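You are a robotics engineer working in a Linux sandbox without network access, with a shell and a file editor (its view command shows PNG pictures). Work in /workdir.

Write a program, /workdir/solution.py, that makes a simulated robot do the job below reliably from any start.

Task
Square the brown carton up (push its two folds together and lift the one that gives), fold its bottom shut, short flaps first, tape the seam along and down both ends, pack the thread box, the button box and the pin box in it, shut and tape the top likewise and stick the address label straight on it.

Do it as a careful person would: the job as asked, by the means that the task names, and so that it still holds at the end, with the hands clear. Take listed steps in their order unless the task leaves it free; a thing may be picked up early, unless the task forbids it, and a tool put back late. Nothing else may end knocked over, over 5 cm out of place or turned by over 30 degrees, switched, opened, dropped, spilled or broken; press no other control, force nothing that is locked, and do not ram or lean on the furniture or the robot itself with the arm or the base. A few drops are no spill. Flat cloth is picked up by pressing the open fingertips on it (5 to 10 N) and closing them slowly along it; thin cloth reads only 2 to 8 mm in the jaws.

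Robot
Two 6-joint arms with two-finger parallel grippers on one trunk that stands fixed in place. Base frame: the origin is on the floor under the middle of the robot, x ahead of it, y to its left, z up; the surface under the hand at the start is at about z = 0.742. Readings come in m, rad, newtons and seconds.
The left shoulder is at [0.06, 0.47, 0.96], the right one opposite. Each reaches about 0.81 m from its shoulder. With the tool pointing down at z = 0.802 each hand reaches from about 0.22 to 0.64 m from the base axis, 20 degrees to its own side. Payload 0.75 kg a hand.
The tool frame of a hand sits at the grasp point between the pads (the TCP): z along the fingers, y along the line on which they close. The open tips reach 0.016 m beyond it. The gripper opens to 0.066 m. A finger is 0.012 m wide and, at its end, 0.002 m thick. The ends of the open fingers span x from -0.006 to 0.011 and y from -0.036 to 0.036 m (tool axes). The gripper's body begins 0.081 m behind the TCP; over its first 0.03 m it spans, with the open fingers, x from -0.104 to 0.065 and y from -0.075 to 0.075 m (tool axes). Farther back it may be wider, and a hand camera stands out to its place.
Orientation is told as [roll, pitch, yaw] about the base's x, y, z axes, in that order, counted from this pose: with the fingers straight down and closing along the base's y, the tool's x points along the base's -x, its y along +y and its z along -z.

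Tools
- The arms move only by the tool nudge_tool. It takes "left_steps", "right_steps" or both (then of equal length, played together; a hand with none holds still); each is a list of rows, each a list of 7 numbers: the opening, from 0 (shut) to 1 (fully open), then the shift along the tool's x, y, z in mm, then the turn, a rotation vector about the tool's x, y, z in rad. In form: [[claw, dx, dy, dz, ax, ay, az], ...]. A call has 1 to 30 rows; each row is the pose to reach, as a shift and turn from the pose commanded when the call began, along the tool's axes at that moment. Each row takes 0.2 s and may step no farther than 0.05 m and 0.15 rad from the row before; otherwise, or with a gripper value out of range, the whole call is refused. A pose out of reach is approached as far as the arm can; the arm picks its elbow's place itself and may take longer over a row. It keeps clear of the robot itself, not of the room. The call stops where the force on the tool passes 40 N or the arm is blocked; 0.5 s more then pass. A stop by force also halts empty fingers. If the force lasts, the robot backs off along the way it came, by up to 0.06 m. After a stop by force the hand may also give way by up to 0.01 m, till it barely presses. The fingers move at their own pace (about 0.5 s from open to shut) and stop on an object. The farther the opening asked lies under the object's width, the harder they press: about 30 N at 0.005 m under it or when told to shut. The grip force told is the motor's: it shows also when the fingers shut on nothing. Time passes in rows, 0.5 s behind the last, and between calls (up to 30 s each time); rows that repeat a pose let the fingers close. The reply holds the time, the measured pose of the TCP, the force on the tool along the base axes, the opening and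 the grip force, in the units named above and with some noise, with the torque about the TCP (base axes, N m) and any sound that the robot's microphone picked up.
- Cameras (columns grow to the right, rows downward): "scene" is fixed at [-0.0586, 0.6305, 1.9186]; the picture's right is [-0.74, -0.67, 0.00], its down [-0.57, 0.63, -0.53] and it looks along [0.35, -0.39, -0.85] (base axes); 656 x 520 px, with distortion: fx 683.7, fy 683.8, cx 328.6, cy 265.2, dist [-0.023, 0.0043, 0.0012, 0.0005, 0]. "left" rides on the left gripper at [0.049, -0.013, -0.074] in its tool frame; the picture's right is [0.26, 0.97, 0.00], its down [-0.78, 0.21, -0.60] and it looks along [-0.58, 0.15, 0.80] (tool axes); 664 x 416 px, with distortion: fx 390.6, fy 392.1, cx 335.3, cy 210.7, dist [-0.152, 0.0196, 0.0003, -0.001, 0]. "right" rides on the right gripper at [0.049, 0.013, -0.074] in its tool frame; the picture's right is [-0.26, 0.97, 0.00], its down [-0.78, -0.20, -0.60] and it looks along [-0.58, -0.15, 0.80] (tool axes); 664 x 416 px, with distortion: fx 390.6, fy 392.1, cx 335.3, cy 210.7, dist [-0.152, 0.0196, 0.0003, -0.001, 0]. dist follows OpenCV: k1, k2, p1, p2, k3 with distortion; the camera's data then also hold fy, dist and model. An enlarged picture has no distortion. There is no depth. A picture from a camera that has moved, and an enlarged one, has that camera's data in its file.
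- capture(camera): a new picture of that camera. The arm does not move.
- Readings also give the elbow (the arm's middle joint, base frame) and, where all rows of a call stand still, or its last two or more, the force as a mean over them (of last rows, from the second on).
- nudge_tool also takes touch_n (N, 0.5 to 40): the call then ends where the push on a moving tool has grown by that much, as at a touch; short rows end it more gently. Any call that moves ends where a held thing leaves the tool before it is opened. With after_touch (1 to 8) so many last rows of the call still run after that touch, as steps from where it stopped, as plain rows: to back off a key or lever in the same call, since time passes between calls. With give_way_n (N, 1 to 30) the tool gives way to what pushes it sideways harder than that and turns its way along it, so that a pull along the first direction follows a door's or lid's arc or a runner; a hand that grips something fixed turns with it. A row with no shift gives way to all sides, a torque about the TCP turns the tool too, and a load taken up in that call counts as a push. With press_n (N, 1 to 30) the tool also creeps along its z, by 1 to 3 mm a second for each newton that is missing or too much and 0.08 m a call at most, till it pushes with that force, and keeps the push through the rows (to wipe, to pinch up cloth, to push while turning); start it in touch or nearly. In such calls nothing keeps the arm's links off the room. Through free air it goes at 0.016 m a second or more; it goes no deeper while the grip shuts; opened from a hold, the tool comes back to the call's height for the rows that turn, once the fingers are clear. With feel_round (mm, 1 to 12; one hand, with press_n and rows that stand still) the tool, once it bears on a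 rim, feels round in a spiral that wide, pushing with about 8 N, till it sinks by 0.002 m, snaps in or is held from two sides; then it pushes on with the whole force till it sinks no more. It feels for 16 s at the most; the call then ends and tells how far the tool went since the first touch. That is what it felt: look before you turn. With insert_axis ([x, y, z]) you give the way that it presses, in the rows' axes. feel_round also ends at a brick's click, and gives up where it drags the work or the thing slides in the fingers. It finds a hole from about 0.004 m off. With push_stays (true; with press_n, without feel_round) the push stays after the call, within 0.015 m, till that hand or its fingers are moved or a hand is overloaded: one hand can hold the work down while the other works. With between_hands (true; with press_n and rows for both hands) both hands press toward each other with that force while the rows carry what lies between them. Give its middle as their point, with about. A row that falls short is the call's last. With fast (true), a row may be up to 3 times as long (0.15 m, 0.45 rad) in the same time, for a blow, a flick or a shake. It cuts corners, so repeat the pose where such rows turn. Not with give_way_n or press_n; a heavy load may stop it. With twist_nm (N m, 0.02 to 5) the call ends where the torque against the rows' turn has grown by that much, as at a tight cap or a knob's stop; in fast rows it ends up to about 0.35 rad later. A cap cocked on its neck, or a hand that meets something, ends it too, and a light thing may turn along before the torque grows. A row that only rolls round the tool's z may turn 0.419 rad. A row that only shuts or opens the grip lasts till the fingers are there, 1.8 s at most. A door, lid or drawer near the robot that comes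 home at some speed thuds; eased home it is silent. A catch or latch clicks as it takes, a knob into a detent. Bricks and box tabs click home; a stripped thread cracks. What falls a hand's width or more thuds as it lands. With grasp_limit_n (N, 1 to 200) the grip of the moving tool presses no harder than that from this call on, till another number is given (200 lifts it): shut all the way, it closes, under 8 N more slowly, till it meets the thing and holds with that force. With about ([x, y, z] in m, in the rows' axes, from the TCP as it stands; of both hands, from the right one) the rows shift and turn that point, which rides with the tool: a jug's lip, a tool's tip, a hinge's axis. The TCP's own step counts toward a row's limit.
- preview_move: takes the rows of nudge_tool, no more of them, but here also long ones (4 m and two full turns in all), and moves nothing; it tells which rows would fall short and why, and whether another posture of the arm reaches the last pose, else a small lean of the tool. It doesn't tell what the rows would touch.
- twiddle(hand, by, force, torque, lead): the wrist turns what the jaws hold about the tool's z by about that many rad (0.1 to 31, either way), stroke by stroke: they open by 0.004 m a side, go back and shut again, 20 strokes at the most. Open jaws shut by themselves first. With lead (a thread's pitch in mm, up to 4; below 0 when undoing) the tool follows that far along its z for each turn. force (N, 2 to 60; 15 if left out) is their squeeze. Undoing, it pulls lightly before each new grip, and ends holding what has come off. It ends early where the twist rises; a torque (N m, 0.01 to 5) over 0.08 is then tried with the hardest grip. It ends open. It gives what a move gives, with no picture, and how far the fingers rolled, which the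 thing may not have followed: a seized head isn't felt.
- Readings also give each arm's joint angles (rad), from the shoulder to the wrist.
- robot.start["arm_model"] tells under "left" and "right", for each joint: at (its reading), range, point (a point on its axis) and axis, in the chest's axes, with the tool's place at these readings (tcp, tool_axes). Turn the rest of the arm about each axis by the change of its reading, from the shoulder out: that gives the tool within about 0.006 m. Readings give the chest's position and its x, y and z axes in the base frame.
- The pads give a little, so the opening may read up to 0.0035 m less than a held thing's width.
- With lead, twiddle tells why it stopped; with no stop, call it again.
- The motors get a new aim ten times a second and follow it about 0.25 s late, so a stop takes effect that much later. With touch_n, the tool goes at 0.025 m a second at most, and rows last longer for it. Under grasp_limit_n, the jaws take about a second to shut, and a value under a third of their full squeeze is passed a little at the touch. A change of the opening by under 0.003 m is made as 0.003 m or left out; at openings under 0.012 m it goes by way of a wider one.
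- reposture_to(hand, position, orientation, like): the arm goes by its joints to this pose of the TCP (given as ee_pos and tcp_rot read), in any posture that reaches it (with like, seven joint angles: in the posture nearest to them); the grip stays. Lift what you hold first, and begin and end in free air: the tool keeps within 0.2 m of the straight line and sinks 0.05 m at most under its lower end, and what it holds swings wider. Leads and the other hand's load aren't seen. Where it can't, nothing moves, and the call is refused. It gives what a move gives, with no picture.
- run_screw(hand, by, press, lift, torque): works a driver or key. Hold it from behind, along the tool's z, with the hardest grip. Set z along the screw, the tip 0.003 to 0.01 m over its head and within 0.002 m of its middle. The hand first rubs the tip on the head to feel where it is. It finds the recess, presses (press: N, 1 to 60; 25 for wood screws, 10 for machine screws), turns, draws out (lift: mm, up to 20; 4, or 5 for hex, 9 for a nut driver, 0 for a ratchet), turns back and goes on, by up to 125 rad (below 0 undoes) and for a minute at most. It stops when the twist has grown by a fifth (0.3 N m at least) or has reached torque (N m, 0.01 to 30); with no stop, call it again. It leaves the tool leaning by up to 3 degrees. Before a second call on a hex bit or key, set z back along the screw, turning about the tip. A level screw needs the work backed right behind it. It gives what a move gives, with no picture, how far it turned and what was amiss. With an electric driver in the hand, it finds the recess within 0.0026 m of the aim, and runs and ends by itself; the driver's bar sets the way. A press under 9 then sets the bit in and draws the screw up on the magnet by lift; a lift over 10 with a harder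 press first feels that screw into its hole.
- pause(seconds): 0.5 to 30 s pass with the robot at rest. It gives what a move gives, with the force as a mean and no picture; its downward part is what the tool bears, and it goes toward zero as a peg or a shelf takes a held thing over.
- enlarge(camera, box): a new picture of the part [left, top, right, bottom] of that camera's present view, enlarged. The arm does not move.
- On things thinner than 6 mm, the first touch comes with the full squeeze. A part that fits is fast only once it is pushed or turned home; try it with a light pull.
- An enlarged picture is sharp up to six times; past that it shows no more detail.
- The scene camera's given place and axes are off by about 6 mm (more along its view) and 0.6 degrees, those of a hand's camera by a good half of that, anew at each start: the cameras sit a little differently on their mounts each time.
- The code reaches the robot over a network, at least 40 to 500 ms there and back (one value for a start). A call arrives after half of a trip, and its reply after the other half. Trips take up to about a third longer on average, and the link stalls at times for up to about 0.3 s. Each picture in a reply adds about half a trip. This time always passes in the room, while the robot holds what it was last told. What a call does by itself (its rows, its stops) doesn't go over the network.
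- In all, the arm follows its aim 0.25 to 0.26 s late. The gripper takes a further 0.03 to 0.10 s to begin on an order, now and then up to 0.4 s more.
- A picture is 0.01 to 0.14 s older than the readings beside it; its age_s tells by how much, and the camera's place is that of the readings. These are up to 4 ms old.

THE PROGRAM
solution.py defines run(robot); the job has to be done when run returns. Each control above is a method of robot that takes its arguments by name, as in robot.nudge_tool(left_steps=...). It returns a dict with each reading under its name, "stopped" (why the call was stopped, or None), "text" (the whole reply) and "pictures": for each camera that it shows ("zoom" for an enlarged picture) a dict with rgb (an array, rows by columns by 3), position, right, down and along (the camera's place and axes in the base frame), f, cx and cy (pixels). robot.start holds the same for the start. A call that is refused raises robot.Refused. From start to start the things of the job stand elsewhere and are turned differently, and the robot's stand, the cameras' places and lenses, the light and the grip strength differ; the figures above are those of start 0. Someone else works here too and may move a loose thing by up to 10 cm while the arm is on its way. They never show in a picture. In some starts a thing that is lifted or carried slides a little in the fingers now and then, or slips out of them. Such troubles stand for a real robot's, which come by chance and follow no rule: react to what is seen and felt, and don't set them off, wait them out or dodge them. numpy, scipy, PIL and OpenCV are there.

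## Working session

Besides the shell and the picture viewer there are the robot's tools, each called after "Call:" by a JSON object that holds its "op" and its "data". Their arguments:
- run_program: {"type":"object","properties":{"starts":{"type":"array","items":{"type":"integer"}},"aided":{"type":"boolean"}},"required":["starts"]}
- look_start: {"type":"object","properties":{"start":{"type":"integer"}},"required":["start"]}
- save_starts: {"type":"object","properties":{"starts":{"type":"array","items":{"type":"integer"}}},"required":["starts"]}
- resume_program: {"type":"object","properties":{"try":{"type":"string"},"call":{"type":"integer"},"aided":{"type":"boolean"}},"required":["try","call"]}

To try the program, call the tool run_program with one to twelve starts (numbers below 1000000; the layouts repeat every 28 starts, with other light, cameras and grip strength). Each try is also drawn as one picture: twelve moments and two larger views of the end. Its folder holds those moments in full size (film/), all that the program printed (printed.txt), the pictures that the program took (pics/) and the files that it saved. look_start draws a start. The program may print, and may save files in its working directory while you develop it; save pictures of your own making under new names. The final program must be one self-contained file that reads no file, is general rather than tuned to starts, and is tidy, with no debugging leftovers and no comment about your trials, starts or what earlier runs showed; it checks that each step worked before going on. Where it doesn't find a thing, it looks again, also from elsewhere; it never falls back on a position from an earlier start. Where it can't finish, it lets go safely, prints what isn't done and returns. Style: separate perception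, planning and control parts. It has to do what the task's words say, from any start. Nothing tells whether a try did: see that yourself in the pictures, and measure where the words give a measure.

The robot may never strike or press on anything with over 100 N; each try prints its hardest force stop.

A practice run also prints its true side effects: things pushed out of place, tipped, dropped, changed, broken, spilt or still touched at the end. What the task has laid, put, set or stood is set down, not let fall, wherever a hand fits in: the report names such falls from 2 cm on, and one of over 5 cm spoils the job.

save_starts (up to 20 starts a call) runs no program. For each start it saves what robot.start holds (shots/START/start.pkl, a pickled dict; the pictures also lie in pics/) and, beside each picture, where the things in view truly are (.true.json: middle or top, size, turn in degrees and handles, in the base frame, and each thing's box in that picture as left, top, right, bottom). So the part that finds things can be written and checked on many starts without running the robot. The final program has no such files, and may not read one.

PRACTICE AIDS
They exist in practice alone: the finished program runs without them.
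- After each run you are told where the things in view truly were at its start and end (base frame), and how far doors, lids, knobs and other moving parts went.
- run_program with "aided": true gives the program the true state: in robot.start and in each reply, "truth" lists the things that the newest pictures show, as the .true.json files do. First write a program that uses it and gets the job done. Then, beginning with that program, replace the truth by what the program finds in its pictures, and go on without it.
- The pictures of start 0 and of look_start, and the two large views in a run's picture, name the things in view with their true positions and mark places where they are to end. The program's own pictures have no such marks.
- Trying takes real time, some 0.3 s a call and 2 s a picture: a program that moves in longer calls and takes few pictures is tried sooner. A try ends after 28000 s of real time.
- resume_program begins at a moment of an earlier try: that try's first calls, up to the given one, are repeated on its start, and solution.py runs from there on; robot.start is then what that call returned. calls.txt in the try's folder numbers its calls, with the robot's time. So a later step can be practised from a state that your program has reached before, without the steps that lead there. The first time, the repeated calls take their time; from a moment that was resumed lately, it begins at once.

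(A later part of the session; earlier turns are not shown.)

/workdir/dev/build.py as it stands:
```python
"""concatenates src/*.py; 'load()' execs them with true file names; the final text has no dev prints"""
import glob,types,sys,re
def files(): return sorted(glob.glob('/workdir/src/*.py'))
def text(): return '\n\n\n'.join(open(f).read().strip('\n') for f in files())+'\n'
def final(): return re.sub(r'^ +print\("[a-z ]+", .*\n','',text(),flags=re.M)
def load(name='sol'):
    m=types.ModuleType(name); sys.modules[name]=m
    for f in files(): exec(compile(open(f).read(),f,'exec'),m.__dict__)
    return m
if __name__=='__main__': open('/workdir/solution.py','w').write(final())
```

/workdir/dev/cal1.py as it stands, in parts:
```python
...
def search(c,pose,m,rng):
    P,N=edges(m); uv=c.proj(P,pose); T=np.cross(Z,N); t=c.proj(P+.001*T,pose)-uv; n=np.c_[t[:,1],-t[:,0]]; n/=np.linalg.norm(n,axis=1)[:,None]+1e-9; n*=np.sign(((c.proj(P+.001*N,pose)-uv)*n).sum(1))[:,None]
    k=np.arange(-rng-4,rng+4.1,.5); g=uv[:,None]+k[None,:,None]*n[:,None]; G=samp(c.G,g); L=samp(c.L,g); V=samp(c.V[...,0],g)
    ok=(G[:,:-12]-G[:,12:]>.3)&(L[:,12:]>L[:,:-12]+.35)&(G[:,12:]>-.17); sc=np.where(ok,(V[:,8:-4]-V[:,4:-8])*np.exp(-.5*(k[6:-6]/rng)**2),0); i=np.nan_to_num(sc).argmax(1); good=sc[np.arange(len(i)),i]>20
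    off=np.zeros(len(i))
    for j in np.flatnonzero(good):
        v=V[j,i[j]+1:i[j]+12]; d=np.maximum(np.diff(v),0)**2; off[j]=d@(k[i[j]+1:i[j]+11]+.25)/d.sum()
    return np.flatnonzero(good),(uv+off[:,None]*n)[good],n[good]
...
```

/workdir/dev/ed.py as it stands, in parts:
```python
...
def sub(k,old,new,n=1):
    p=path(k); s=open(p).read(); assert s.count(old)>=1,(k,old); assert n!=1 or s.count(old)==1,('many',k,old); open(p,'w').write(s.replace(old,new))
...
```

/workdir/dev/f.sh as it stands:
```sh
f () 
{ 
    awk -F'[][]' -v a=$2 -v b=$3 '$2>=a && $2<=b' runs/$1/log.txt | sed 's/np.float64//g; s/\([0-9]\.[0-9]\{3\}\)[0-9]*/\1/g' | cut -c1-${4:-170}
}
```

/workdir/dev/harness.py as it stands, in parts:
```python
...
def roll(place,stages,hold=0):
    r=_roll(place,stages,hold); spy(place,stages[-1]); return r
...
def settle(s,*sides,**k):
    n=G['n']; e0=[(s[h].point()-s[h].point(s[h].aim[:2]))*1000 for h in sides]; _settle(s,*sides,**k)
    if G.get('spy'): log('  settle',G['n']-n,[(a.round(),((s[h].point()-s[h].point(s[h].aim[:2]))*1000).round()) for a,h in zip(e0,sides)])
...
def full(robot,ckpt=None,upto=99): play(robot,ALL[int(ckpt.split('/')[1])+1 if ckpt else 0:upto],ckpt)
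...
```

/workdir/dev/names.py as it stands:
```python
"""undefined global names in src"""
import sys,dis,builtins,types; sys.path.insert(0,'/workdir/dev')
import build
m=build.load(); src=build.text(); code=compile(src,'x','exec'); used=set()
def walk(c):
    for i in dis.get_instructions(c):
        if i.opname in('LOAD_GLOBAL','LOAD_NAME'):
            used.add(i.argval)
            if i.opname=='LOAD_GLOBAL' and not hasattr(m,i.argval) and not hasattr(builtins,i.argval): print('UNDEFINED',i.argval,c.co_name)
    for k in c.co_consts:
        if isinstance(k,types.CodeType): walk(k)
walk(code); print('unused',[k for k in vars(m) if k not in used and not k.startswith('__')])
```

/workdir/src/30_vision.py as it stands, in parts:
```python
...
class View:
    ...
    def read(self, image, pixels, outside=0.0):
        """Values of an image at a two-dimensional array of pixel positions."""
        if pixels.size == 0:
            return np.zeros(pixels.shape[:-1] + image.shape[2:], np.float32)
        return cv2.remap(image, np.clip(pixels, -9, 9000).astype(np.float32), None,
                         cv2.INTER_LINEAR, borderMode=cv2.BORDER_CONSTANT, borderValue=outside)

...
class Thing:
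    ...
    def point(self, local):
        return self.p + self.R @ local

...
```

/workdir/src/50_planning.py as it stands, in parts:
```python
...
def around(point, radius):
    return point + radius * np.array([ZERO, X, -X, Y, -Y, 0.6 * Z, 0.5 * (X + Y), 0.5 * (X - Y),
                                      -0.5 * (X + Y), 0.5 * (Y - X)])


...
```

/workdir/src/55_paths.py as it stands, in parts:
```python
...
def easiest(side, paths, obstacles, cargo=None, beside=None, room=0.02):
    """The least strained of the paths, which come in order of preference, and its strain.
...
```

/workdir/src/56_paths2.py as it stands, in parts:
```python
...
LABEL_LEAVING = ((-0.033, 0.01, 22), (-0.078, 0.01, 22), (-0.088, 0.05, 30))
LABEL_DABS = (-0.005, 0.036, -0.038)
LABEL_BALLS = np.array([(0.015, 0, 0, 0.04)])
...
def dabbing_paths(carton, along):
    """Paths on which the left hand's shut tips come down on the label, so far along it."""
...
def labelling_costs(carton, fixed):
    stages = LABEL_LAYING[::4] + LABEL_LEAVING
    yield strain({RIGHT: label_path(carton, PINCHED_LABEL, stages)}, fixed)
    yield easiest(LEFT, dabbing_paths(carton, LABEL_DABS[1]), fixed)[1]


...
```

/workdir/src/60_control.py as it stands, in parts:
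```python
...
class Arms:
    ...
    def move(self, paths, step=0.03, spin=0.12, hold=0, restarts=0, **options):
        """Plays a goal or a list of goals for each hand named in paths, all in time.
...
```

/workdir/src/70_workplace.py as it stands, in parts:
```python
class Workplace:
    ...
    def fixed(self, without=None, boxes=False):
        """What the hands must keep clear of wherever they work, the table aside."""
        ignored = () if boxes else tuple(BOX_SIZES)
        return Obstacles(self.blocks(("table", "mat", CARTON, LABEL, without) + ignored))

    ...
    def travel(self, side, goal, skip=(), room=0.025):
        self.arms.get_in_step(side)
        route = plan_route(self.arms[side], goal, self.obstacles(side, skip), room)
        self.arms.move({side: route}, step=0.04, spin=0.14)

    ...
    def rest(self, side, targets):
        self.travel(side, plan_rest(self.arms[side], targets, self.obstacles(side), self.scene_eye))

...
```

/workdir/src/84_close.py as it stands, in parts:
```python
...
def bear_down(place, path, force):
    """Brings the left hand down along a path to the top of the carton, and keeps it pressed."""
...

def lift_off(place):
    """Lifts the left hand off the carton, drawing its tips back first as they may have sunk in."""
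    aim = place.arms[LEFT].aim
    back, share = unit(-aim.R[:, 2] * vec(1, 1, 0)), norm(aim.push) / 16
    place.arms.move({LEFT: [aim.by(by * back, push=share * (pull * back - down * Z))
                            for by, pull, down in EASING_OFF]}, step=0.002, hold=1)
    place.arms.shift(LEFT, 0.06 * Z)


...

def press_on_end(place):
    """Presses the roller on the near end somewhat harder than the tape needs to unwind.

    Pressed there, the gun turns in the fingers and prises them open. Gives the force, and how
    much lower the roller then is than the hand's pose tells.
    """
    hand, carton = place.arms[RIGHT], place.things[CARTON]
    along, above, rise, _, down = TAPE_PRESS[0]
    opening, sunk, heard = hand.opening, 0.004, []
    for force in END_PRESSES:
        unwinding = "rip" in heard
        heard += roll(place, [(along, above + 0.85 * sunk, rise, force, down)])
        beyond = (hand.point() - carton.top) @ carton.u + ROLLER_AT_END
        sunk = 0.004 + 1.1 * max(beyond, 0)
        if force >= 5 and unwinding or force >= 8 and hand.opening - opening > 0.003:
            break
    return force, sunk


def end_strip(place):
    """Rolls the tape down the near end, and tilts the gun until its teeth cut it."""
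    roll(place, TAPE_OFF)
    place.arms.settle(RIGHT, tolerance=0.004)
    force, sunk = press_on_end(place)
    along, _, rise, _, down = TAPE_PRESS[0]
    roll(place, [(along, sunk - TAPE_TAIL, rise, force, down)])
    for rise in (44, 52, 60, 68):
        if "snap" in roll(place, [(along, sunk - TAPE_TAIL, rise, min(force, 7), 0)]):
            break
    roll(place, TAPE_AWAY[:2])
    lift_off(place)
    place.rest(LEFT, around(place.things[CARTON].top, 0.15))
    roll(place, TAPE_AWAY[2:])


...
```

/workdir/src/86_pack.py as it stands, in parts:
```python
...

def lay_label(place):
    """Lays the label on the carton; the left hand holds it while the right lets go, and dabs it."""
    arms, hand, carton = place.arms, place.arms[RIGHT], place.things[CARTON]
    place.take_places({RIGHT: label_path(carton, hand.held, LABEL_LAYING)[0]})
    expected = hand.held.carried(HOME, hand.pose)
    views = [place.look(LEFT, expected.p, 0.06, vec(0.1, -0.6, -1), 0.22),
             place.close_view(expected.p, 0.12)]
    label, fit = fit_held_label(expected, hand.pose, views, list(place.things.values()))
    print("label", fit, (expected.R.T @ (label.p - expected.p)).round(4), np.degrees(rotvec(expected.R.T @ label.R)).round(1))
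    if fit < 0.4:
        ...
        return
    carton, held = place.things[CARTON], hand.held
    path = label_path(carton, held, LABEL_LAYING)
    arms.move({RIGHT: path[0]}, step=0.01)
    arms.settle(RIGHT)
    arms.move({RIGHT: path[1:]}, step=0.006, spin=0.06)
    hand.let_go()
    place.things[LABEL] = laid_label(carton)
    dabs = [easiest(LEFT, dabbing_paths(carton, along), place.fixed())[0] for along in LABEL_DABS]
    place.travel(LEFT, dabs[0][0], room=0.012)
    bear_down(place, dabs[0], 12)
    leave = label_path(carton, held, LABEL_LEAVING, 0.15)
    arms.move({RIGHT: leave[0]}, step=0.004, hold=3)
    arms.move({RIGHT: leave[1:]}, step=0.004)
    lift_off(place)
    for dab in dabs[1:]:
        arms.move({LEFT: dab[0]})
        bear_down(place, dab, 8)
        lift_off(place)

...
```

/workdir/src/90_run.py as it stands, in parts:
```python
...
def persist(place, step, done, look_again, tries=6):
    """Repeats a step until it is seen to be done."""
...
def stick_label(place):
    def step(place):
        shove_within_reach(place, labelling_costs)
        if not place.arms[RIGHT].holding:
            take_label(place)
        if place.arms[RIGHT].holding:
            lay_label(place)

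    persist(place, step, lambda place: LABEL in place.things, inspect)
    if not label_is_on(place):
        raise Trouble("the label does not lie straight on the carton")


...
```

```bash
cd /workdir; . dev/f.sh; f 108_start88 255 320 170 | grep -v "recognise\|track\|true ("; echo; f 108_start88 345 394 170 | grep -v "recognise\|track\|true ("; grep -n "^TAPE_\|^END_PRESS\|^ROLLER_AT" -A1 src/56_paths2.py
```

```text
[261] bear [-0.001 -0.001  0.005]
[263] gun 0.72 [  5.  -0. -17.] [-0.  3. -0.]
[263]   held left 3.4 est-true [-1.  0. -1.] [-0. -1. -0.] true-nominal roller [  6.  -1. -16.] grasp [ 6. -1. -2.] [0. 4. 0.]
[264]   roll (0.124, -0.04, 78, 0, 0) at [124.   0. -44.]  F [ 9. 19. -1.] g 21.7 ff 30 q2 1.19
[266] heard rip, rip
[266]   roll (0.109, -0.002, 78, -7, 0) at [100.   5.  -0.]  F [ -1. -14. -11.] g 22.3 ff 30 q2 1.1
[267]   roll (0.111, 0.028, 77, -1, 0) at [103.   4.  30.]  F [ -5. -15. -12.] g 21.7 ff 30 q2 0.97
[269]   roll (0.088, 0.026, 77, -1, 0) at [86.  1. 25.]  F [ 8. 20.  4.] g 21.7 ff 30 q2 1.05
[270] heard rip, rip
[270]   roll (0.035, 0.014, 77, -1, -12) at [48.  0. 23.]  F [ 4.  9. 14.] g 21.7 ff 29 q2 1.19
[277] bear [ 0.001  0.000 -0.000]
[278] heard rip, rip
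[279] heard rip, rip, rip
[279]   roll (-0.104, 0.014, 45, -1, -10) at [-103.   -2.   13.]  F [ 7. -9. -1.] g 22.1 ff 30 q2 1.26
[280]   roll (-0.119, -0.005, 28, 0, 0) at [-112.    5.    8.]  F [ 6. -8. -0.] g 22.1 ff 30 q2 1.21
[284]   roll (-0.114, -0.008, 26, 2, -1) at [-108.   -1.   -1.]  F [-2.  1.  8.] g 22.9 ff 30 q2 1.23
[285]   roll (-0.114, (-0.001), 26, 3.5, -1) at [-103.   -2.   -0.]  F [-4.  6. -3.] g 22.9 ff 30 q2 1.22
[286]   roll (-0.114, (0.003), 26, 5, -1) at [-99.  -4.   1.]  F [-8. 10. -4.] g 22.8 ff 30 q2 1.21
[287] heard rip
[287]   roll (-0.114, (0.007), 26, 6.5, -1) at [-93.  -6.   1.]  F [-1.  2. -7.] g 22.8 ff 30 q2 1.2
[288]   roll (-0.114, (0.013), 26, 8, -1) at [-87.  -6.   4.]  F [-2.  3. -7.] g 22.6 ff 30 q2 1.2
[289] heard rip
[289]   roll (-0.114, (-0.004), 26, 8, -1) at [-80.  -2.   0.]  F [ 0. -2.  6.] g 22.6 ff 30 q2 1.22
[290]   roll (-0.114, (-0.004), 44, 7, 0) at [-75.  -2.   6.]  F [-5. 11.  4.] g 22.8 ff 31 q2 1.28
[291]   roll (-0.114, (-0.004), 52, 7, 0) at [-74.  -1.   9.]  F [-4.  8.  6.] g 22.8 ff 30 q2 1.29
[292]   roll (-0.114, (-0.004), 60, 7, 0) at [-73.   2.  13.]  F [-3. 11. 10.] g 22.9 ff 29 q2 1.31
[293]   roll (-0.114, (-0.004), 68, 7, 0) at [-72.   2.  16.]  F [-2.  6.  9.] g 22.9 ff 30 q2 1.31
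[294] heard rip
[295]   roll (-0.13, 0.04, 58, 0, 0) at [-148.   -2.   25.]  F [-2.  5. -9.] g 21.9 ff 30 q2 1.11
[300]   roll (-0.1, 0.065, 62, 0, 0) at [-120.    1.   52.]  F [-2.  5. -9.] g 21.9 ff 29 q2 1.05
[301] heard snap
[318] tape [ 0.01 -0.    0.66  0.71  0.72  0.73  0.67  0.7   0.36  0.34]
[318] shove None

[345] gun 0.7 [  1.  -1. -10.] [-0.  2. -0.]
[345]   held left 2.0 est-true [-1. -0. -0.] [-1. -1. -0.] true-nominal roller [  3.  -0. -10.] grasp [ 3. -0.  0.] [ 0.  3. -0.]
[346]   roll (0.124, -0.04, 78, 0, 0) at [124.  -1. -43.]  F [10. 19. -0.] g 21.7 ff 30 q2 1.21
[348] heard rip, rip
[348]   roll (0.109, -0.002, 78, -7, 0) at [104.   4.  -0.]  F [  0. -12. -10.] g 22.1 ff 30 q2 1.12
[349]   roll (0.111, 0.028, 77, -1, 0) at [105.   3.  30.]  F [ -6. -14. -12.] g 21.7 ff 29 q2 0.98
[351]   roll (0.088, 0.026, 77, -1, 0) at [85.  2. 25.]  F [ 8. 21.  2.] g 21.7 ff 30 q2 1.07
[352] heard rip, rip
[352]   roll (0.035, 0.014, 77, -1, -12) at [51.  0. 22.]  F [ 5.  9. 12.] g 21.7 ff 30 q2 1.21
[355] heard rip
[359] bear [-0.000  0.001  -0.000]
[360] heard rip, rip
[361] heard rip, rip, rip
[361]   roll (-0.104, 0.014, 45, -1, -10) at [-102.   -2.   13.]  F [ 6. -8. -1.] g 22.1 ff 30 q2 1.28
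[362]   roll (-0.119, -0.005, 28, 0, 0) at [-111.    5.    8.]  F [ 6. -6.  0.] g 22.1 ff 30 q2 1.22
[366]   roll (-0.114, -0.008, 26, 2, -1) at [-119.   -3.  -27.]  F [-2.  1. -1.] g 21.7 ff 30 q2 1.25
[367] heard rip
[367]   roll (-0.114, -0.008, 26, 3.5, -1) at [-119.   -4.  -28.]  F [ 2. -7. -2.] g 21.9 ff 30 q2 1.26
[368]   roll (-0.114, -0.008, 26, 5, -1) at [-118.   -4.  -27.]  F [-4. -1. -2.] g 21.9 ff 30 q2 1.26
[369] heard rip
[369]   roll (-0.114, -0.036, 26, 5, -1) at [-117.   -3.  -53.]  F [-5. -1.  0.] g 22.1 ff 30 q2 1.29
[370] heard snap
[370]   roll (-0.114, -0.036, 44, 5, 0) at [-112.   -6.  -51.]  F [-10.  10.  -8.] g 22.2 ff 31 q2 1.38
[371]   roll (-0.13, 0.04, 58, 0, 0) at [-137.   -2.   32.]  F [-1.  4. -9.] g 22.2 ff 30 q2 1.13
[376]   roll (-0.1, 0.065, 62, 0, 0) at [-109.    1.   56.]  F [-3.  7. -7.] g 22.1 ff 30 q2 1.08
[394] tape [0.64 0.63 0.64 0.66 0.66 0.7  0.68 0.73 0.35 0.36]
[394] CKPT 5 t=785 real=713 cpu=28
105:TAPE_NEAR = ((0.143, 0.03, 72, 0, 0), (0.135, -0.04, 78, 0, 0), (0.124, -0.04, 78, 0, 0))
106:TAPE_UP = ((0.116, -0.04, 78, 0, 0), (0.109, -0.04, 78, -7, 0), (0.109, -0.002, 78, -7, 0))
107:TAPE_OVER = ((0.111, 0.008, 78, -4, 0), (0.111, 0.028, 77, -1, 0))
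108:TAPE_IN = ((0.088, 0.026, 77, -1, 0),)
109:TAPE_ON = ((0.085, 0.014, 77, -1, -12), (0.035, 0.014, 77, -1, -12))
110:TAPE_ALONG = ((-0.03, 0.014, 65, -1, -12), (-0.104, 0.014, 45, -1, -10))
111:TAPE_OFF = ((-0.112, 0.011, 42, 0, -9), (-0.118, 0.003, 35, 0, -3), (-0.119, -0.005, 28, 0, 0))
112:TAPE_PRESS = ((-0.114, -0.012, 26, 0, -1),)
113:END_PRESSES = (2, 3.5, 5, 6.5, 8, 9.5, 11, 12.5)
114:ROLLER_AT_END = 0.116
115:TAPE_TAIL = 0.04
116:TAPE_AWAY = ((-0.13, -0.02, 50, 0, 0), (-0.13, 0.04, 58, 0, 0), (-0.1, 0.065, 62, 0, 0))
117-
```

```bash
cd /workdir; for d in runs/103_* runs/108_* runs/097_*; do python3 - $d <<'E'
import re,sys
L=open(sys.argv[1]+'/log.txt').read().replace('np.float64','').split('\n')
out=[];cur=None
for l in L:
    m=re.search(r'roll \((.*?)\) at \[(.*?)\]',l)
    if m:
        a=[float(x.strip('() ')) for x in m.group(1).split(',')]; at=[int(float(x)) for x in m.group(2).split()]
        if a[0]==-0.104: cur=[]; cur.append(f"{at[0]},{at[2]}")
        elif cur is not None and a[0] in(-0.119,-0.114): cur.append(f"{at[0]},{at[2]}"+(f"({a[3]:g})" if a[0]==-0.114 else ''))
    if ' tape [' in l and cur:
        t=re.search(r'tape \[(.*?)\]',l).group(1).split()
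        print(sys.argv[1][5:],t[0],t[1],' '.join(cur)); cur=None
E
done
```

```text
103_start57 0.68 0.71 -109,10 -118,-4 -117,-10(2) -116,-12(3.5) -116,-12(5) -115,-12(6.5) -115,-11(8) -113,-35(8) -102,-35(7)
103_start57 0.61 0.63 -117,2 -118,-4 -116,-11(2) -116,-11(3.5) -115,-10(5) -114,-10(6.5) -113,-9(8) -112,-30(8) -103,-34(7)
103_start58 0.74 0.78 -118,0 -116,-5 -114,-11(2) -114,-11(3.5) -113,-11(5) -112,-8(6.5) -111,-7(8) -110,-30(8) -99,-32(7)
103_start58 0.44 0.55 -111,9 -118,-5 -116,-9(2) -116,-10(3.5) -115,-10(5) -115,-9(6.5) -114,-8(8) -113,-33(8) -103,-34(7)
103_start59 0.51 0.59 -102,14 -119,-6 -118,-12(2) -118,-13(3.5) -116,-12(5) -115,-12(6.5) -113,-36(6.5) -101,-37(6.5)
103_start59 0.37 0.36 -103,12 -118,-6 -117,-11(2) -117,-11(3.5) -116,-10(5) -113,-10(6.5) -112,-34(6.5) -102,-36(6.5)
103_start63 0.62 0.61 -102,13 -119,-3 -117,-9(2) -116,-9(3.5) -114,-9(5) -114,-32(5) -105,-35(5)
103_start63 0.49 0.58 -101,14 -118,-4 -117,-10(2) -116,-10(3.5) -116,-11(5) -114,-11(6.5) -112,-9(8) -111,-31(8) -99,-33(7)
103_start64 0.75 0.76 -100,13 -118,-1 -117,-11(2) -117,-11(3.5) -116,-12(5) -115,-11(6.5) -115,-35(6.5) -107,-36(6.5)
103_start64 0.53 0.59 -97,12 -104,9 -118,-16(2) -117,-16(3.5) -116,-16(5) -114,-16(6.5) -113,-40(6.5) -108,-39(6.5)
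103_start66 0. -0. -103,11 -117,-2 -115,-11(2) -112,-12(3.5) -109,-9(5) -104,-1(6.5) -104,1(8) -103,3(9.5) -100,4(11) -98,5(12.5) -95,-14(12.5) -87,-15(7)
103_start66 0. 0.65 -118,0 -116,-5 -114,-11(2) -114,-10(3.5) -113,-10(5) -111,-7(6.5) -109,-5(8) -107,-1(9.5) -102,-25(9.5) -96,-27(7)
103_start66 0.61 0.63 -103,15 -117,-3 -116,-10(2) -116,-12(3.5) -115,-11(5) -115,-11(6.5) -113,-34(6.5) -101,-36(6.5)
103_start66 0.61 0.66 -116,5 -117,-3 -115,-8(2) -115,-8(3.5) -114,-7(5) -114,-7(6.5) -112,-7(8) -108,-30(8) -97,-33(7)
103_start69 0.68 0.71 -109,14 -121,-2 -119,-9(2) -119,-10(3.5) -118,-8(5) -116,-8(6.5) -116,-34(6.5) -105,-36(6.5)
103_start69 0.63 0.66 -99,12 -105,9 -118,-13(2) -118,-13(3.5) -118,-13(5) -116,-13(6.5) -115,-12(8) -114,-37(8) -103,-37(7)
103_start70 0.79 0.83 -103,13 -118,-4 -116,-9(2) -116,-10(3.5) -115,-10(5) -115,-10(6.5) -114,-36(6.5) -100,-34(6.5)
103_start70 0.37 0.33 -101,14 -118,-5 -117,-10(2) -116,-11(3.5) -115,-11(5) -115,-36(5) -108,-36(5)
103_start71 0.5 0.52 -106,11 -117,-1 -116,-9(2) -114,-9(3.5) -114,-9(5) -109,-9(6.5) -107,-5(8) -106,-2(9.5) -105,-1(11) -104,-22(11) -97,-24(7)
103_start71 0.24 0.22 -105,10 -118,-3 -116,-9(2) -114,-9(3.5) -114,-9(5) -110,-8(6.5) -107,-5(8) -106,-25(8) -101,-27(7)
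103_start73 0.57 0.62 -104,13 -118,-3 -117,-11(2) -116,-12(3.5) -116,-12(5) -114,-10(6.5) -114,-35(6.5) -104,-36(6.5)
103_start73 0.49 0.48 -116,5 -118,-4 -116,-10(2) -115,-12(3.5) -115,-12(5) -114,-12(6.5) -113,-12(8) -112,-33(8) -102,-34(7)
103_start74 0.81 0.82 -118,2 -118,-3 -115,-9(2) -115,-10(3.5) -114,-9(5) -113,-7(6.5) -111,-6(8) -111,-29(8) -101,-31(7)
103_start74 0.54 0.54 -97,11 -115,-11 -114,-11(2) -114,-11(3.5) -113,-10(5) -111,-8(6.5) -111,-31(6.5) -102,-31(6.5)
103_start75 0.74 0.77 -116,2 -115,-1 -115,-10(2) -115,-10(3.5) -113,-9(5) -111,-8(6.5) -107,-6(8) -104,-1(9.5) -104,-21(9.5) -98,-25(7)
103_start75 0.54 0.53 -110,11 -118,-3 -115,-7(2) -115,-8(3.5) -114,-7(5) -113,-6(6.5) -107,-5(8) -107,-25(8) -103,-26(7)
108_start100 0.73 0.76 -104,15 -119,-3 -117,-11(2) -116,-11(3.5) -115,-11(5) -115,-33(5) -105,-35(5)
108_start100 0.71 0.72 -104,13 -119,-3 -117,-12(2) -117,-11(3.5) -116,-10(5) -115,-10(6.5) -113,-10(8) -112,-33(8) -103,-36(7)
108_start104 0.6 0.62 -102,15 -119,-3 -118,-7(2) -117,-7(3.5) -116,-9(5) -116,-33(5) -107,-35(5)
108_start104 0.38 0.38 -102,12 -118,-5 -117,-12(2) -115,-12(3.5) -114,-12(5) -114,-12(6.5) -114,-36(6.5) -103,-36(6.5)
108_start105 0.62 0.72 -104,13 -118,-3 -116,-9(2) -114,-10(3.5) -113,-10(5) -109,-8(6.5) -107,-2(8) -106,-23(8) -101,-28(7)
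108_start105 0.47 0.51 -113,9 -119,-3 -117,-11(2) -116,-11(3.5) -115,-11(5) -113,-10(6.5) -108,-6(8) -107,-28(8) -103,-30(7)
108_start106 0.47 0.55 -117,3 -118,-4 -117,-12(2) -116,-11(3.5) -115,-11(5) -114,-12(6.5) -114,-34(6.5) -105,-35(6.5)
108_start106 0.26 0.31 -112,7 -118,-4 -117,-10(2) -116,-10(3.5) -116,-11(5) -115,-36(5) -109,-37(5)
108_start107 0.53 0.53 -105,12 -119,-2 -116,-7(2) -115,-8(3.5) -112,-8(5) -110,-5(6.5) -109,-5(8) -109,-25(8) -103,-29(7)
108_start107 0.53 0.53 -104,9 -118,3 -117,-13(2) -116,-14(3.5) -112,-14(5) -109,-11(6.5) -109,-7(8) -109,-32(8) -103,-33(7)
108_start84 0.53 0.76 -113,6 -117,-3 -115,-9(2) -114,-9(3.5) -113,-7(5) -112,-6(6.5) -110,-2(8) -109,-26(8) -101,-29(7)
108_start84 0.48 0.46 -100,13 -118,-6 -116,-12(2) -115,-12(3.5) -115,-11(5) -113,-10(6.5) -111,-8(8) -110,-33(8) -101,-32(7)
108_start88 0.01 -0. -103,13 -112,8 -108,-1(2) -103,0(3.5) -99,1(5) -93,1(6.5) -87,4(8) -80,0(8) -75,6(7) -74,9(7) -73,13(7) -72,16(7)
108_start88 0.64 0.63 -102,13 -111,8 -119,-27(2) -119,-28(3.5) -118,-27(5) -117,-53(5) -112,-51(5)
108_start88 0.54 0.54 -105,13 -118,-5 -116,-12(2) -116,-12(3.5) -116,-12(5) -114,-11(6.5) -114,-35(6.5) -103,-35(6.5)
108_start89 0.58 0.66 -119,-1 -117,-4 -113,-8(2) -112,-7(3.5) -112,-5(5) -112,-5(6.5) -111,-4(8) -110,-28(8) -98,-30(7)
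108_start89 0.65 0.59 -116,3 -117,-2 -115,-10(2) -115,-11(3.5) -114,-9(5) -113,-9(6.5) -111,-9(8) -110,-6(9.5) -109,-29(9.5) -100,-30(7)
108_start90 0.74 0.77 -104,10 -118,-5 -115,-10(2) -115,-11(3.5) -113,-11(5) -110,-10(6.5) -106,-3(8) -106,-24(8) -100,-28(7)
108_start90 0.7 0.7 -118,1 -118,-4 -116,-10(2) -115,-10(3.5) -112,-9(5) -107,-4(6.5) -105,-1(8) -105,0(9.5) -105,1(11) -103,-23(11) -92,-23(7)
108_start93 0.72 0.74 -116,-1 -116,-4 -112,-10(2) -112,-8(3.5) -112,-7(5) -110,-5(6.5) -108,-3(8) -107,-1(9.5) -105,-25(9.5) -96,-26(7)
108_start93 0.58 0.62 -116,-1 -116,-4 -112,-12(2) -111,-10(3.5) -111,-7(5) -110,-7(6.5) -109,-6(8) -106,-5(9.5) -106,-26(9.5) -98,-26(7)
108_start95 0.55 0.56 -106,10 -117,-3 -114,-9(2) -113,-9(3.5) -111,-8(5) -109,-6(6.5) -107,-4(8) -107,-2(9.5) -107,-25(9.5) -100,-27(7)
108_start95 0.41 0.4 -101,12 -118,-5 -116,-10(2) -114,-9(3.5) -113,-9(5) -109,-5(6.5) -108,-3(8) -108,-28(8) -103,-28(7)
108_start96 0.66 0.68 -104,12 -117,-5 -115,-10(2) -114,-11(3.5) -112,-8(5) -109,-6(6.5) -106,-2(8) -105,-25(8) -101,-28(7)
108_start96 0.64 0.71 -104,12 -118,-4 -116,-9(2) -114,-9(3.5) -113,-9(5) -110,-7(6.5) -107,-3(8) -107,-26(8) -103,-26(7)
097_start0 0.78 0.77 -101,13 -117,-4 -116,-10(2) -116,-11(3.5) -115,-11(5) -112,-9(6.5) -109,-6(8) -109,-27(8) -101,-31(7)
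097_start0 0.5 0.49 -108,12 -118,-2 -116,-10(2) -116,-10(3.5) -114,-10(5) -112,-9(6.5) -108,-6(8) -105,-3(9.5) -104,-1(11) -103,-21(11) -94,-21(7)
097_start1 0.87 0.85 -118,1 -117,-4 -115,-12(2) -115,-11(3.5) -114,-11(5) -112,-9(6.5) -111,-8(8) -108,-30(8) -97,-31(7)
097_start1 0.62 0.64 -115,5 -117,-3 -116,-11(2) -116,-11(3.5) -115,-10(5) -114,-9(6.5) -113,-9(8) -112,-31(8) -101,-32(7)
097_start10 0.85 0.85 -113,5 -116,-5 -112,-11(2) -111,-9(3.5) -110,-7(5) -106,-4(6.5) -101,2(8) -100,5(9.5) -99,6(11) -97,-15(11) -86,-15(7)
097_start10 0.57 0.62 -117,2 -118,-1 -114,-8(2) -113,-8(3.5) -111,-7(5) -107,-2(6.5) -103,1(8) -102,3(9.5) -101,5(11) -99,5(12.5) -98,-15(12.5) -85,-13(7)
097_start12 0.03 -0. -106,10 -118,-7 -114,-13(2) -113,-11(3.5) -111,-6(5) -107,-3(6.5) -104,-1(8) -103,0(9.5) -101,2(11) -99,2(12.5) -96,-17(12.5) -87,-18(7)
097_start12 0.79 0.85 -105,11 -118,-7 -116,-11(2) -115,-11(3.5) -114,-11(5) -111,-10(6.5) -105,-8(8) -103,-24(8) -99,-29(7)
097_start12 0.74 0.76 -120,0 -118,-5 -116,-10(2) -116,-11(3.5) -115,-10(5) -114,-10(6.5) -114,-35(6.5) -103,-36(6.5)
097_start13 -0.01 -0.02 -114,8 -117,-3 -113,-9(2) -111,-9(3.5) -104,-5(5) -103,1(6.5) -103,3(8) -102,4(9.5) -96,5(11) -89,10(12.5) -88,-4(12.5) -72,2(7)
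097_start13 0.55 0.6 -101,11 -110,7 -118,-20(2) -117,-22(3.5) -116,-21(5) -116,-43(5) -106,-42(5)
097_start13 -0.03 -0.02 -106,9 -120,1 -110,-14(2) -105,-11(3.5) -103,-4(5) -102,-4(6.5) -98,-2(8) -92,3(9.5) -88,7(11) -84,12(12.5) -80,1(12.5) -79,-2(7)
097_start13 0.47 0.47 -105,9 -117,-3 -108,-7(2) -108,1(3.5) -106,0(5) -106,0(6.5) -105,2(8) -105,3(9.5) -101,4(11) -95,-18(11) -81,-16(7)
097_start15 0.66 0.67 -105,12 -118,-2 -115,-10(2) -114,-10(3.5) -112,-9(5) -109,-7(6.5) -105,-2(8) -104,1(9.5) -103,2(11) -102,-23(11) -98,-23(7)
097_start15 0.51 0.48 -97,12 -104,8 -120,-21(2) -118,-20(3.5) -118,-22(5) -114,-22(6.5) -113,-44(6.5) -106,-41(6.5)
097_start16 0.68 0.74 -112,8 -116,-2 -115,-12(2) -115,-12(3.5) -114,-11(5) -111,-8(6.5) -110,-6(8) -109,-5(9.5) -107,-28(9.5) -95,-30(7)
097_start16 0.58 0.61 -117,4 -118,-1 -114,-12(2) -113,-11(3.5) -111,-9(5) -110,-7(6.5) -109,-6(8) -104,-4(9.5) -104,-1(11) -102,-22(11) -98,-24(7)
097_start21 0.6 0.63 -101,11 -118,-5 -115,-9(2) -114,-10(3.5) -113,-9(5) -113,-8(6.5) -106,-5(8) -106,-23(8) -97,-28(7)
097_start21 0.49 0.46 -102,12 -118,-3 -116,-9(2) -115,-10(3.5) -114,-8(5) -111,-7(6.5) -110,-30(6.5) -100,-33(6.5)
097_start24 0.73 0.74 -103,12 -118,-4 -116,-10(2) -114,-10(3.5) -112,-8(5) -109,-7(6.5) -105,-1(8) -106,-23(8) -99,-27(7)
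097_start24 0.49 0.49 -102,13 -117,-2 -116,-11(2) -115,-10(3.5) -113,-10(5) -108,-8(6.5) -105,-4(8) -103,-1(9.5) -103,-23(9.5) -96,-25(7)
097_start25 0.82 0.86 -96,11 -117,-4 -115,-16(2) -115,-16(3.5) -114,-16(5) -114,-40(5) -106,-40(5)
097_start25 0.52 0.55 -96,13 -115,-6 -114,-10(2) -113,-10(3.5) -113,-10(5) -112,-33(5) -106,-33(5) -108,-32(5)
097_start7 0.44 0.46 -113,9 -118,-3 -117,-11(2) -116,-11(3.5) -115,-11(5) -114,-11(6.5) -112,-11(8) -112,-31(8) -99,-34(7)
097_start7 0.26 0.31 -102,13 -118,-4 -116,-11(2) -115,-12(3.5) -115,-12(5) -113,-12(6.5) -113,-33(6.5) -102,-37(6.5)
```

```bash
cd /workdir; cat dev/ed.py; sed -n 96,135p src/56_paths2.py; grep -n "def tape_marks" -A32 src/35_shapes.py src/30_vision.py | cut -d- -f3- | head -50; grep -n "def full" -A40 dev/harness.py; grep CKPT runs/108_start88/log.txt runs/108_start105/log.txt
```

```text
"""sub(file, old, new); fn(file, name, newsrc) replaces a top-level def"""
import re,glob
def path(k): return glob.glob(f'/workdir/src/{k}*.py')[0]
def sub(k,old,new,n=1):
    p=path(k); s=open(p).read(); assert s.count(old)>=1,(k,old); assert n!=1 or s.count(old)==1,('many',k,old); open(p,'w').write(s.replace(old,new))
def fn(name,new):
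    for p in glob.glob('/workdir/src/*.py'):
        s=open(p).read(); m=re.search(rf'^def {name}\(.*?(?=^\n\n\S|\Z)',s,re.S|re.M)
        if m:
            t=new.strip('\n')+'\n'
            open(p,'w').write(s[:m.start()]+t+s[m.end():] if new.strip() else (s[:m.start()]+s[m.end():].lstrip('\n')).rstrip('\n')+'\n'); return
    raise KeyError(name)


# ---- taping: the roller's place along and above the seam, the handle's rise, the force ----

GUN_GRASP, GUN_GRASP_TILT, GUN_HANG = vec(-0.089, -0.025, -0.007), 24, 48
GUN_GRASP_RISE, SWINGING_GRIPS = 0.005, (22, 17, 13)
GUN_BALLS = np.array([(*ROLLER, 0.03), (0.095, -0.033, 0, 0.03), (0.054, -0.038, 0, 0.035),
                      (0, 0, 0, 0.062), (-0.076, -0.023, 0, 0.03), (-0.166, -0.025, 0, 0.022)])
HANGING_GUN = KINDS[GUN].model.at(ZERO).carried((GUN_GRASP, aimed(0, GUN_HANG, 180)), HOME)
TAPE_NEAR = ((0.143, 0.03, 72, 0, 0), (0.135, -0.04, 78, 0, 0), (0.124, -0.04, 78, 0, 0))
TAPE_UP = ((0.116, -0.04, 78, 0, 0), (0.109, -0.04, 78, -7, 0), (0.109, -0.002, 78, -7, 0))
TAPE_OVER = ((0.111, 0.008, 78, -4, 0), (0.111, 0.028, 77, -1, 0))
TAPE_IN = ((0.088, 0.026, 77, -1, 0),)
TAPE_ON = ((0.085, 0.014, 77, -1, -12), (0.035, 0.014, 77, -1, -12))
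TAPE_ALONG = ((-0.03, 0.014, 65, -1, -12), (-0.104, 0.014, 45, -1, -10))
TAPE_OFF = ((-0.112, 0.011, 42, 0, -9), (-0.118, 0.003, 35, 0, -3), (-0.119, -0.005, 28, 0, 0))
TAPE_PRESS = ((-0.114, -0.012, 26, 0, -1),)
END_PRESSES = (2, 3.5, 5, 6.5, 8, 9.5, 11, 12.5)
ROLLER_AT_END = 0.116
TAPE_TAIL = 0.04
TAPE_AWAY = ((-0.13, -0.02, 50, 0, 0), (-0.13, 0.04, 58, 0, 0), (-0.1, 0.065, 62, 0, 0))


def cargo_of(held, balls):
    return np.c_[held.p + balls[:, :3] @ held.R.T, balls[:, 3]]


def gun_grasps(gun):
    for tilt in (GUN_GRASP_TILT, GUN_GRASP_TILT + 5):
        goal = Goal(gun.point(GUN_GRASP) + GUN_GRASP_RISE * Z, gun.R @ aimed(0, tilt, 180), 0.6, ZERO)
        yield [goal.by(0.07 * Z), goal]


def span_of(side, goal):
    """How far the wrist is from the shoulder."""
    return norm(goal.p - HAND_LENGTH * goal.R[:, 2] - SHOULDER[side])


def gun_lift(grasp, gun, obstacles):
    """Draws the gun nearer if the arm is stretched, and lifts it while it swings in the fingers."""
src/35_shapes.py:219:def tape_marks(carton, views):
    """By how much the middle is warmer in colour than the sides: up the near end, along the seam
    and down the far end. NaN where no view shows it."""
    end, across = LENGTH / 2 + CARD, (-0.05, -0.04, -0.009, 0.009, 0.04, 0.05)
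    stations = ([(-end, z, -X) for z in (-0.024, -0.012)]
                + [(x, CARD / 2, Z) for x in np.linspace(-0.085, 0.085, 6)]
                + [(end, z, X) for z in (-0.012, -0.024)])
    marks = np.full(len(stations), np.nan)
    for view, (index, (x, z, out)) in itertools.product(views, enumerate(stations)):
        points = carton.top + np.array([(x, y, z) for y in across]) @ carton.R.T
        pixels = view.project(points[None])
        if unit(view.position - points[2]) @ carton.R @ out > 0.25 and view.clear(pixels).all():
            warmth = view.read(view.warmth, pixels)[0]
            middle, sides = warmth[2:4].min(), np.median(warmth[[0, 1, 4, 5]])
            marks[index] = np.fmax(marks[index], middle - sides)
    return marks


def slit_darkness(carton, views):
    """How much darker the views are where the slits between the flat carton's flaps should be."""
    across = WIDTH - LENGTH / 2 - 0.002 + np.linspace(-0.012, 0.012, 13)
    points = np.array([[carton.point(vec(s, 0.006, sign * w)) for s in across]
                       for sign in (-1, 1) for w in np.linspace(0.06, 0.11, 6)])
    total = 0.0
    for view in views:
        pixels = view.project(points)
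        light = view.read(view.light, pixels)[view.clear(pixels).all(1)]
        total += np.clip(light[:, [0, -1]].min(1) - light[:, 3:-3].min(1), 0, 0.4).sum()
    return total


def right_way_round(carton, views):
    """The flat carton looks the same when turned by half a turn, save for its slits."""
127:def full(robot,ckpt=None,upto=99): play(robot,ALL[int(ckpt.split('/')[1])+1 if ckpt else 0:upto],ckpt)
128-def peek(place,tag,c):
129-    place.shoot_closely(c.top,.2); T=G['seen']; o=f'{tag}'
130-    for s in SIDES:
131-        H=place.arms[s]; o+=f" |{s[0]} {(c.R.T@(H.tips-c.top)*1000).round().astype(int)} lag{(c.R.T@(H.pose[0]-H.aim.p)*1000).round().astype(int)} F{(c.R.T@H.force).round().astype(int)} g{H.opening*1000:.0f}"
132-    W=[vec(*T[k]['centre']) for k in ('brown carton','brown carton back wall') if k in T]
133-    if len(W)==2: o+=f" carton {(c.R.T@(np.mean(W,0)-c.centre)*1000).round().astype(int)}"
134-    log(o,' '.join(f"{''.join(w[0] if w!='back' else 'K' for w in n.split()[2:])}={t['now']:.0f}" for n,t in sorted(T.items()) if 'now' in t and 'flap' in n and abs(t['now'])>.9))
135-_measure=sol.measure_gun
136-def measure_gun(place,camera):
137-    r=_measure(place,camera); H=place.arms[RIGHT]; g=H.held.carried(HOME,H.pose); T=G.get('seen',{})
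138-    if 'blue tape gun' in T:
139-        t=gun_truth(T['blue tape gun'],g.R); n=HANGING_GUN.carried(HOME,H.pose)
140-        log('  held',camera,round(float(r),1),'est-true',(g.R.T@(g.point(ROLLER)-t.point(ROLLER))*1000).round(),np.degrees(rotvec(t.R.T@g.R)).round(),'true-nominal roller',(n.R.T@(t.point(ROLLER)-n.point(ROLLER))*1000).round(),'grasp',(n.R.T@(t.point(GUN_GRASP)-n.point(GUN_GRASP))*1000).round(),np.degrees(rotvec(n.R.T@t.R)).round())
141-    return r
142-sol.measure_gun=measure_gun
runs/108_start88/log.txt:[46] CKPT 0 t=109 real=69 cpu=3
runs/108_start88/log.txt:[60] CKPT 1 t=126 real=102 cpu=7
runs/108_start88/log.txt:[149] CKPT 2 t=292 real=253 cpu=17
runs/108_start88/log.txt:[180] CKPT 3 t=342 real=290 cpu=19
runs/108_start88/log.txt:[224] CKPT 4 t=435 real=366 cpu=23
runs/108_start88/log.txt:[394] CKPT 5 t=785 real=713 cpu=28
runs/108_start88/log.txt:[418] CKPT 6 t=836 real=761 cpu=29
runs/108_start88/log.txt:[495] CKPT 7 t=958 real=855 cpu=31
runs/108_start88/log.txt:[512] CKPT 8 t=989 real=886 cpu=35
runs/108_start88/log.txt:[557] CKPT 9 t=1083 real=973 cpu=37
runs/108_start88/log.txt:[629] CKPT 10 t=1243 real=1135 cpu=39
runs/108_start88/log.txt:[684] CKPT 11 t=1343 real=1231 cpu=40
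runs/108_start88/log.txt:[698] CKPT 12 t=1371 real=1247 cpu=41
runs/108_start105/log.txt:[50] CKPT 0 t=128 real=77 cpu=3
runs/108_start105/log.txt:[64] CKPT 1 t=146 real=113 cpu=8
runs/108_start105/log.txt:[216] CKPT 2 t=425 real=343 cpu=26
runs/108_start105/log.txt:[247] CKPT 3 t=481 real=386 cpu=31
runs/108_start105/log.txt:[309] CKPT 4 t=612 real=491 cpu=39
runs/108_start105/log.txt:[390] CKPT 5 t=790 real=663 cpu=42
runs/108_start105/log.txt:[413] CKPT 6 t=844 real=714 cpu=44
runs/108_start105/log.txt:[499] CKPT 7 t=995 real=830 cpu=46
runs/108_start105/log.txt:[518] CKPT 8 t=1034 real=868 cpu=52
runs/108_start105/log.txt:[560] CKPT 9 t=1128 real=961 cpu=55
runs/108_start105/log.txt:[638] CKPT 10 t=1304 real=1145 cpu=57
runs/108_start105/log.txt:[687] CKPT 11 t=1408 real=1242 cpu=59
runs/108_start105/log.txt:[701] CKPT 12 t=1438 real=1259 cpu=59
```

```bash
cd /workdir; python3 - <<'E'
import sys; sys.path.insert(0,'dev')
from ed import *
sub('84','''def press_on_end(place):''','''def roll_off_top(place):
    """Takes the roller over the near edge, pulling harder while the tape holds it back on top."""
    hand, last = place.arms[RIGHT], TAPE_OFF[-1]
    roll(place, TAPE_OFF)
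    for pull in (3, 6):
        if hand.point()[2] > place.things[CARTON].top[2] + 0.005:
            roll(place, [(*last[:3], -pull, 0), last])
    place.arms.settle(RIGHT, tolerance=0.004)


def press_on_end(place):''')
sub('84','''    roll(place, TAPE_OFF)
    place.arms.settle(RIGHT, tolerance=0.004)
    force, sunk''','''    roll_off_top(place)
    force, sunk''')
sub('86','''    """Lays the label on the carton; the left hand holds it while the right lets go, and dabs it."""''','''    """Lays the label on the carton; the left hand holds it down while the right lets go."""''')
sub('86','''    dabs = [easiest(LEFT, dabbing_paths(carton, along), place.fixed())[0] for along in LABEL_DABS]
    place.travel(LEFT, dabs[0][0], room=0.012)
    bear_down(place, dabs[0], 12)
''','''    press_on_label(place, LABEL_MIDDLE, 12)
''')
sub('86','''    lift_off(place)
    for dab in dabs[1:]:
        arms.move({LEFT: dab[0]})
        bear_down(place, dab, 8)
        lift_off(place)
''','''    lift_off(place)


def dab_label(place, along):
    place.rest(RIGHT, around(place.things[CARTON].top, 0.15))
    press_on_label(place, along, 8)
    lift_off(place)
''')
sub('86','''def lay_label(place):''','''def press_on_label(place, along, force):
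    path = easiest(LEFT, dabbing_paths(place.things[CARTON], along), place.fixed())[0]
    place.travel(LEFT, path[0], room=0.012)
    bear_down(place, path, force)


def lay_label(place):''')
sub('56','LABEL_DABS = (-0.005, 0.036, -0.038)','LABEL_MIDDLE, LABEL_ENDS = -0.005, (0.036, -0.038)')
sub('56','LABEL_DABS[1]','LABEL_ENDS[0]')
sub('90','''    persist(place, step, lambda place: LABEL in place.things, inspect)
''','''    def dab(place):
        dab_label(place, loose_ends[0])
        del loose_ends[0]

    loose_ends = list(LABEL_ENDS)
    persist(place, step, lambda place: LABEL in place.things, inspect)
    persist(place, dab, lambda place: not loose_ends, inspect)
''')
E
grep -n LABEL_DABS -r src dev/*.py; python3 dev/names.py; sed -n 95,127p dev/harness.py; grep -n "def inspect" -A32 src/82_square.py; grep -n "def track" -A22 src/82_square.py; grep -n "def carton_has_moved" -A16 src/82_square.py
```

```text
unused ['run']
sol.roll=roll
def spy(place,tag):
    c=place.things[CARTON]; H=place.arms[RIGHT]; o=''
    if G.get('spy'):
        place.shoot_closely(H.point(),.1); g=H.held.carried(HOME,H.pose); T=G['seen']
        if 'blue tape gun' in T: t=gun_truth(T['blue tape gun'],g.R); o=f"true {(c.R.T@(t.point(ROLLER)-c.top)*1000).round()} rot {np.degrees(rotvec(g.R.T@t.R)).round(1)} {T.get('brown carton',{}).get('centre')}"
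    log('  roll',tag,'at',(c.R.T@(H.point()-c.top)*1000).round(),o,'F',(c.R.T@H.force).round(),'g',round(H.opening*1000,1),'ff',round(G['last']['right_finger_force']),'q2',H.q[2].round(2))
_settle=Arms.settle
def settle(s,*sides,**k):
    n=G['n']; e0=[(s[h].point()-s[h].point(s[h].aim[:2]))*1000 for h in sides]; _settle(s,*sides,**k)
    if G.get('spy'): log('  settle',G['n']-n,[(a.round(),((s[h].point()-s[h].point(s[h].aim[:2]))*1000).round()) for a,h in zip(e0,sides)])
Arms.settle=settle
def gun_truth(t,R):
    c=vec(*t['centre']); h=vec(*t['handles'][0])-c
    def f(x):
        Q=rot(x)@R; g=Q[:,0]
        return np.r_[(Q@[-.094,-.0175,0]-h)/.001,(Q[2,2]-np.cos(np.radians(t['tilt'])))/.01,g@turn(Z,t['yaw'])[:,1]/.01,x/.5]
    Q=rot(least_squares(f,np.zeros(3)).x)@R; return Thing(GUN_SHAPE,c+Q@vec(.037,.0075,0),Q)
_send=Arms._send
def send(s,rows,options):
    before={h:s[h].read_q.copy() for h in rows}
    try: _send(s,rows,options)
    except Trouble as e: show(G['place'],'STOP '+str(e)[:40],*rows); raise
    finally: note_move(s,rows,options,before)
def note_move(s,rows,options,before):
    with open('moves.pkl','ab') as f:
        for h,row in rows.items():
            H=s[h]; qs=[nearest_form(posture(h,c.p,c.R),H.read_q) for c in row[-3:]]
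            pickle.dump(dict(n=G['n'],side=h,sent=qs,read=H.read_q,before=before[h],rub=H.rubbing,load=H.load,centre=H.load_centre,push=H.aim.push,bias=H.bias,step=H.in_step,opt=bool(options),off=H.offsets,aim=H.aimed_q),f)
Arms._send=send

ALL=[named(f'{i}',s) for i,(s,_) in enumerate(STEPS)]
def full(robot,ckpt=None,upto=99): play(robot,ALL[int(ckpt.split('/')[1])+1 if ckpt else 0:upto],ckpt)
114:def inspect(place, loose=(), guesses=()):
115-    """Looks at the opened carton with the scene camera and each free hand; gives the views."""
116-    for ahead, aside in ((0.35, 0.5), (0.8, 0.15), (0.0, 0.9)):
117-        centre = place.things[CARTON].centre
118-        views = [place.look(side, centre, 0.15, vec(ahead, sign * aside, -1), 0.34)
119-                 for side, sign in zip(SIDES, (-1, 1)) if not place.arms[side].holding]
120-        views.insert(0, place.close_view(centre, 0.26))
121-        if track(place, views, loose, guesses):
122-            return views
123-        spot_carton(place, guesses)
124-    raise Trouble("the carton does not look as it should")
125-
126-
127-def carton_has_moved(place, tolerance=0.004):
128-    """A last look, with the hands in their places, at whether the carton is where it was."""
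129-    before = place.things[CARTON]
130-    if not track(place, carton_views(place, 0.26)):
131-        inspect(place)
132-        return True
133-    return apart(before, place.things[CARTON]) > tolerance
134-
135-
136-def feel_for_folds(place, rises):
137-    """Sets the shut tips against the folds of the flat carton, so high above the mat."""
138-    arms, carton = place.arms, place.things[CARTON]
139-    spots = {side: beside_fold(side, carton, place.things["mat"]) for side in SIDES}
140-    arms.move({side: goal.by(0.011 * Z) for side, (goal, _) in spots.items()})
141-    arms.settle(*SIDES)
142-    folds, heights = at_folds(carton, 2, 0, 0, 24, -0.002), {}
143-    for side, (goal, ground) in spots.items():
144-        touch = arms.feel(side, -Z)
145-        if touch is None or abs(touch[2] - goal.p[2]) > 0.006:
146-            raise Trouble("a hand did not come down on the table beside its fold")
96:def track(place, views, loose=(), guesses=()):
97-    """Follows the opened carton in the views; tells whether they leave no doubt of it."""
98-    carton, fit = track_carton([place.things[CARTON], *guesses], views, place.others(CARTON), loose)
99-    print("track", carton.centre.round(3), round(heading(carton.u)), carton.joints[:5].round(), round(float(fit), 2))
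100-    if fit > 0.35:
101-        place.things[CARTON] = carton
102-    return fit > 0.35
103-
104-
105-def spot_carton(place, guesses=()):
106-    """Finds the opened carton anywhere in the scene camera's view, before the hands move."""
107-    carton, fit = search_carton([place.things[CARTON], *guesses], place.view("scene"),
108-                                place.others(CARTON))
109-    print("spot", carton.centre.round(3), round(heading(carton.u)), carton.R[2, 2].round(1), round(float(fit), 2))
110-    if fit > 0.3:
111-        place.things[CARTON] = carton
112-
113-
114-def inspect(place, loose=(), guesses=()):
115-    """Looks at the opened carton with the scene camera and each free hand; gives the views."""
116-    for ahead, aside in ((0.35, 0.5), (0.8, 0.15), (0.0, 0.9)):
117-        centre = place.things[CARTON].centre
118-        views = [place.look(side, centre, 0.15, vec(ahead, sign * aside, -1), 0.34)
127:def carton_has_moved(place, tolerance=0.004):
128-    """A last look, with the hands in their places, at whether the carton is where it was."""
129-    before = place.things[CARTON]
130-    if not track(place, carton_views(place, 0.26)):
131-        inspect(place)
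132-        return True
133-    return apart(before, place.things[CARTON]) > tolerance
134-
135-
136-def feel_for_folds(place, rises):
137-    """Sets the shut tips against the folds of the flat carton, so high above the mat."""
138-    arms, carton = place.arms, place.things[CARTON]
139-    spots = {side: beside_fold(side, carton, place.things["mat"]) for side in SIDES}
140-    arms.move({side: goal.by(0.011 * Z) for side, (goal, _) in spots.items()})
141-    arms.settle(*SIDES)
142-    folds, heights = at_folds(carton, 2, 0, 0, 24, -0.002), {}
143-    for side, (goal, ground) in spots.items():
```

```bash
cd /workdir; cat > solution.py <<'E'
import sys; sys.path.insert(0,'/workdir/dev')
from harness import *
def run(robot): full(robot,'108_start88/4',6)
E
```

```text
(no output)
```

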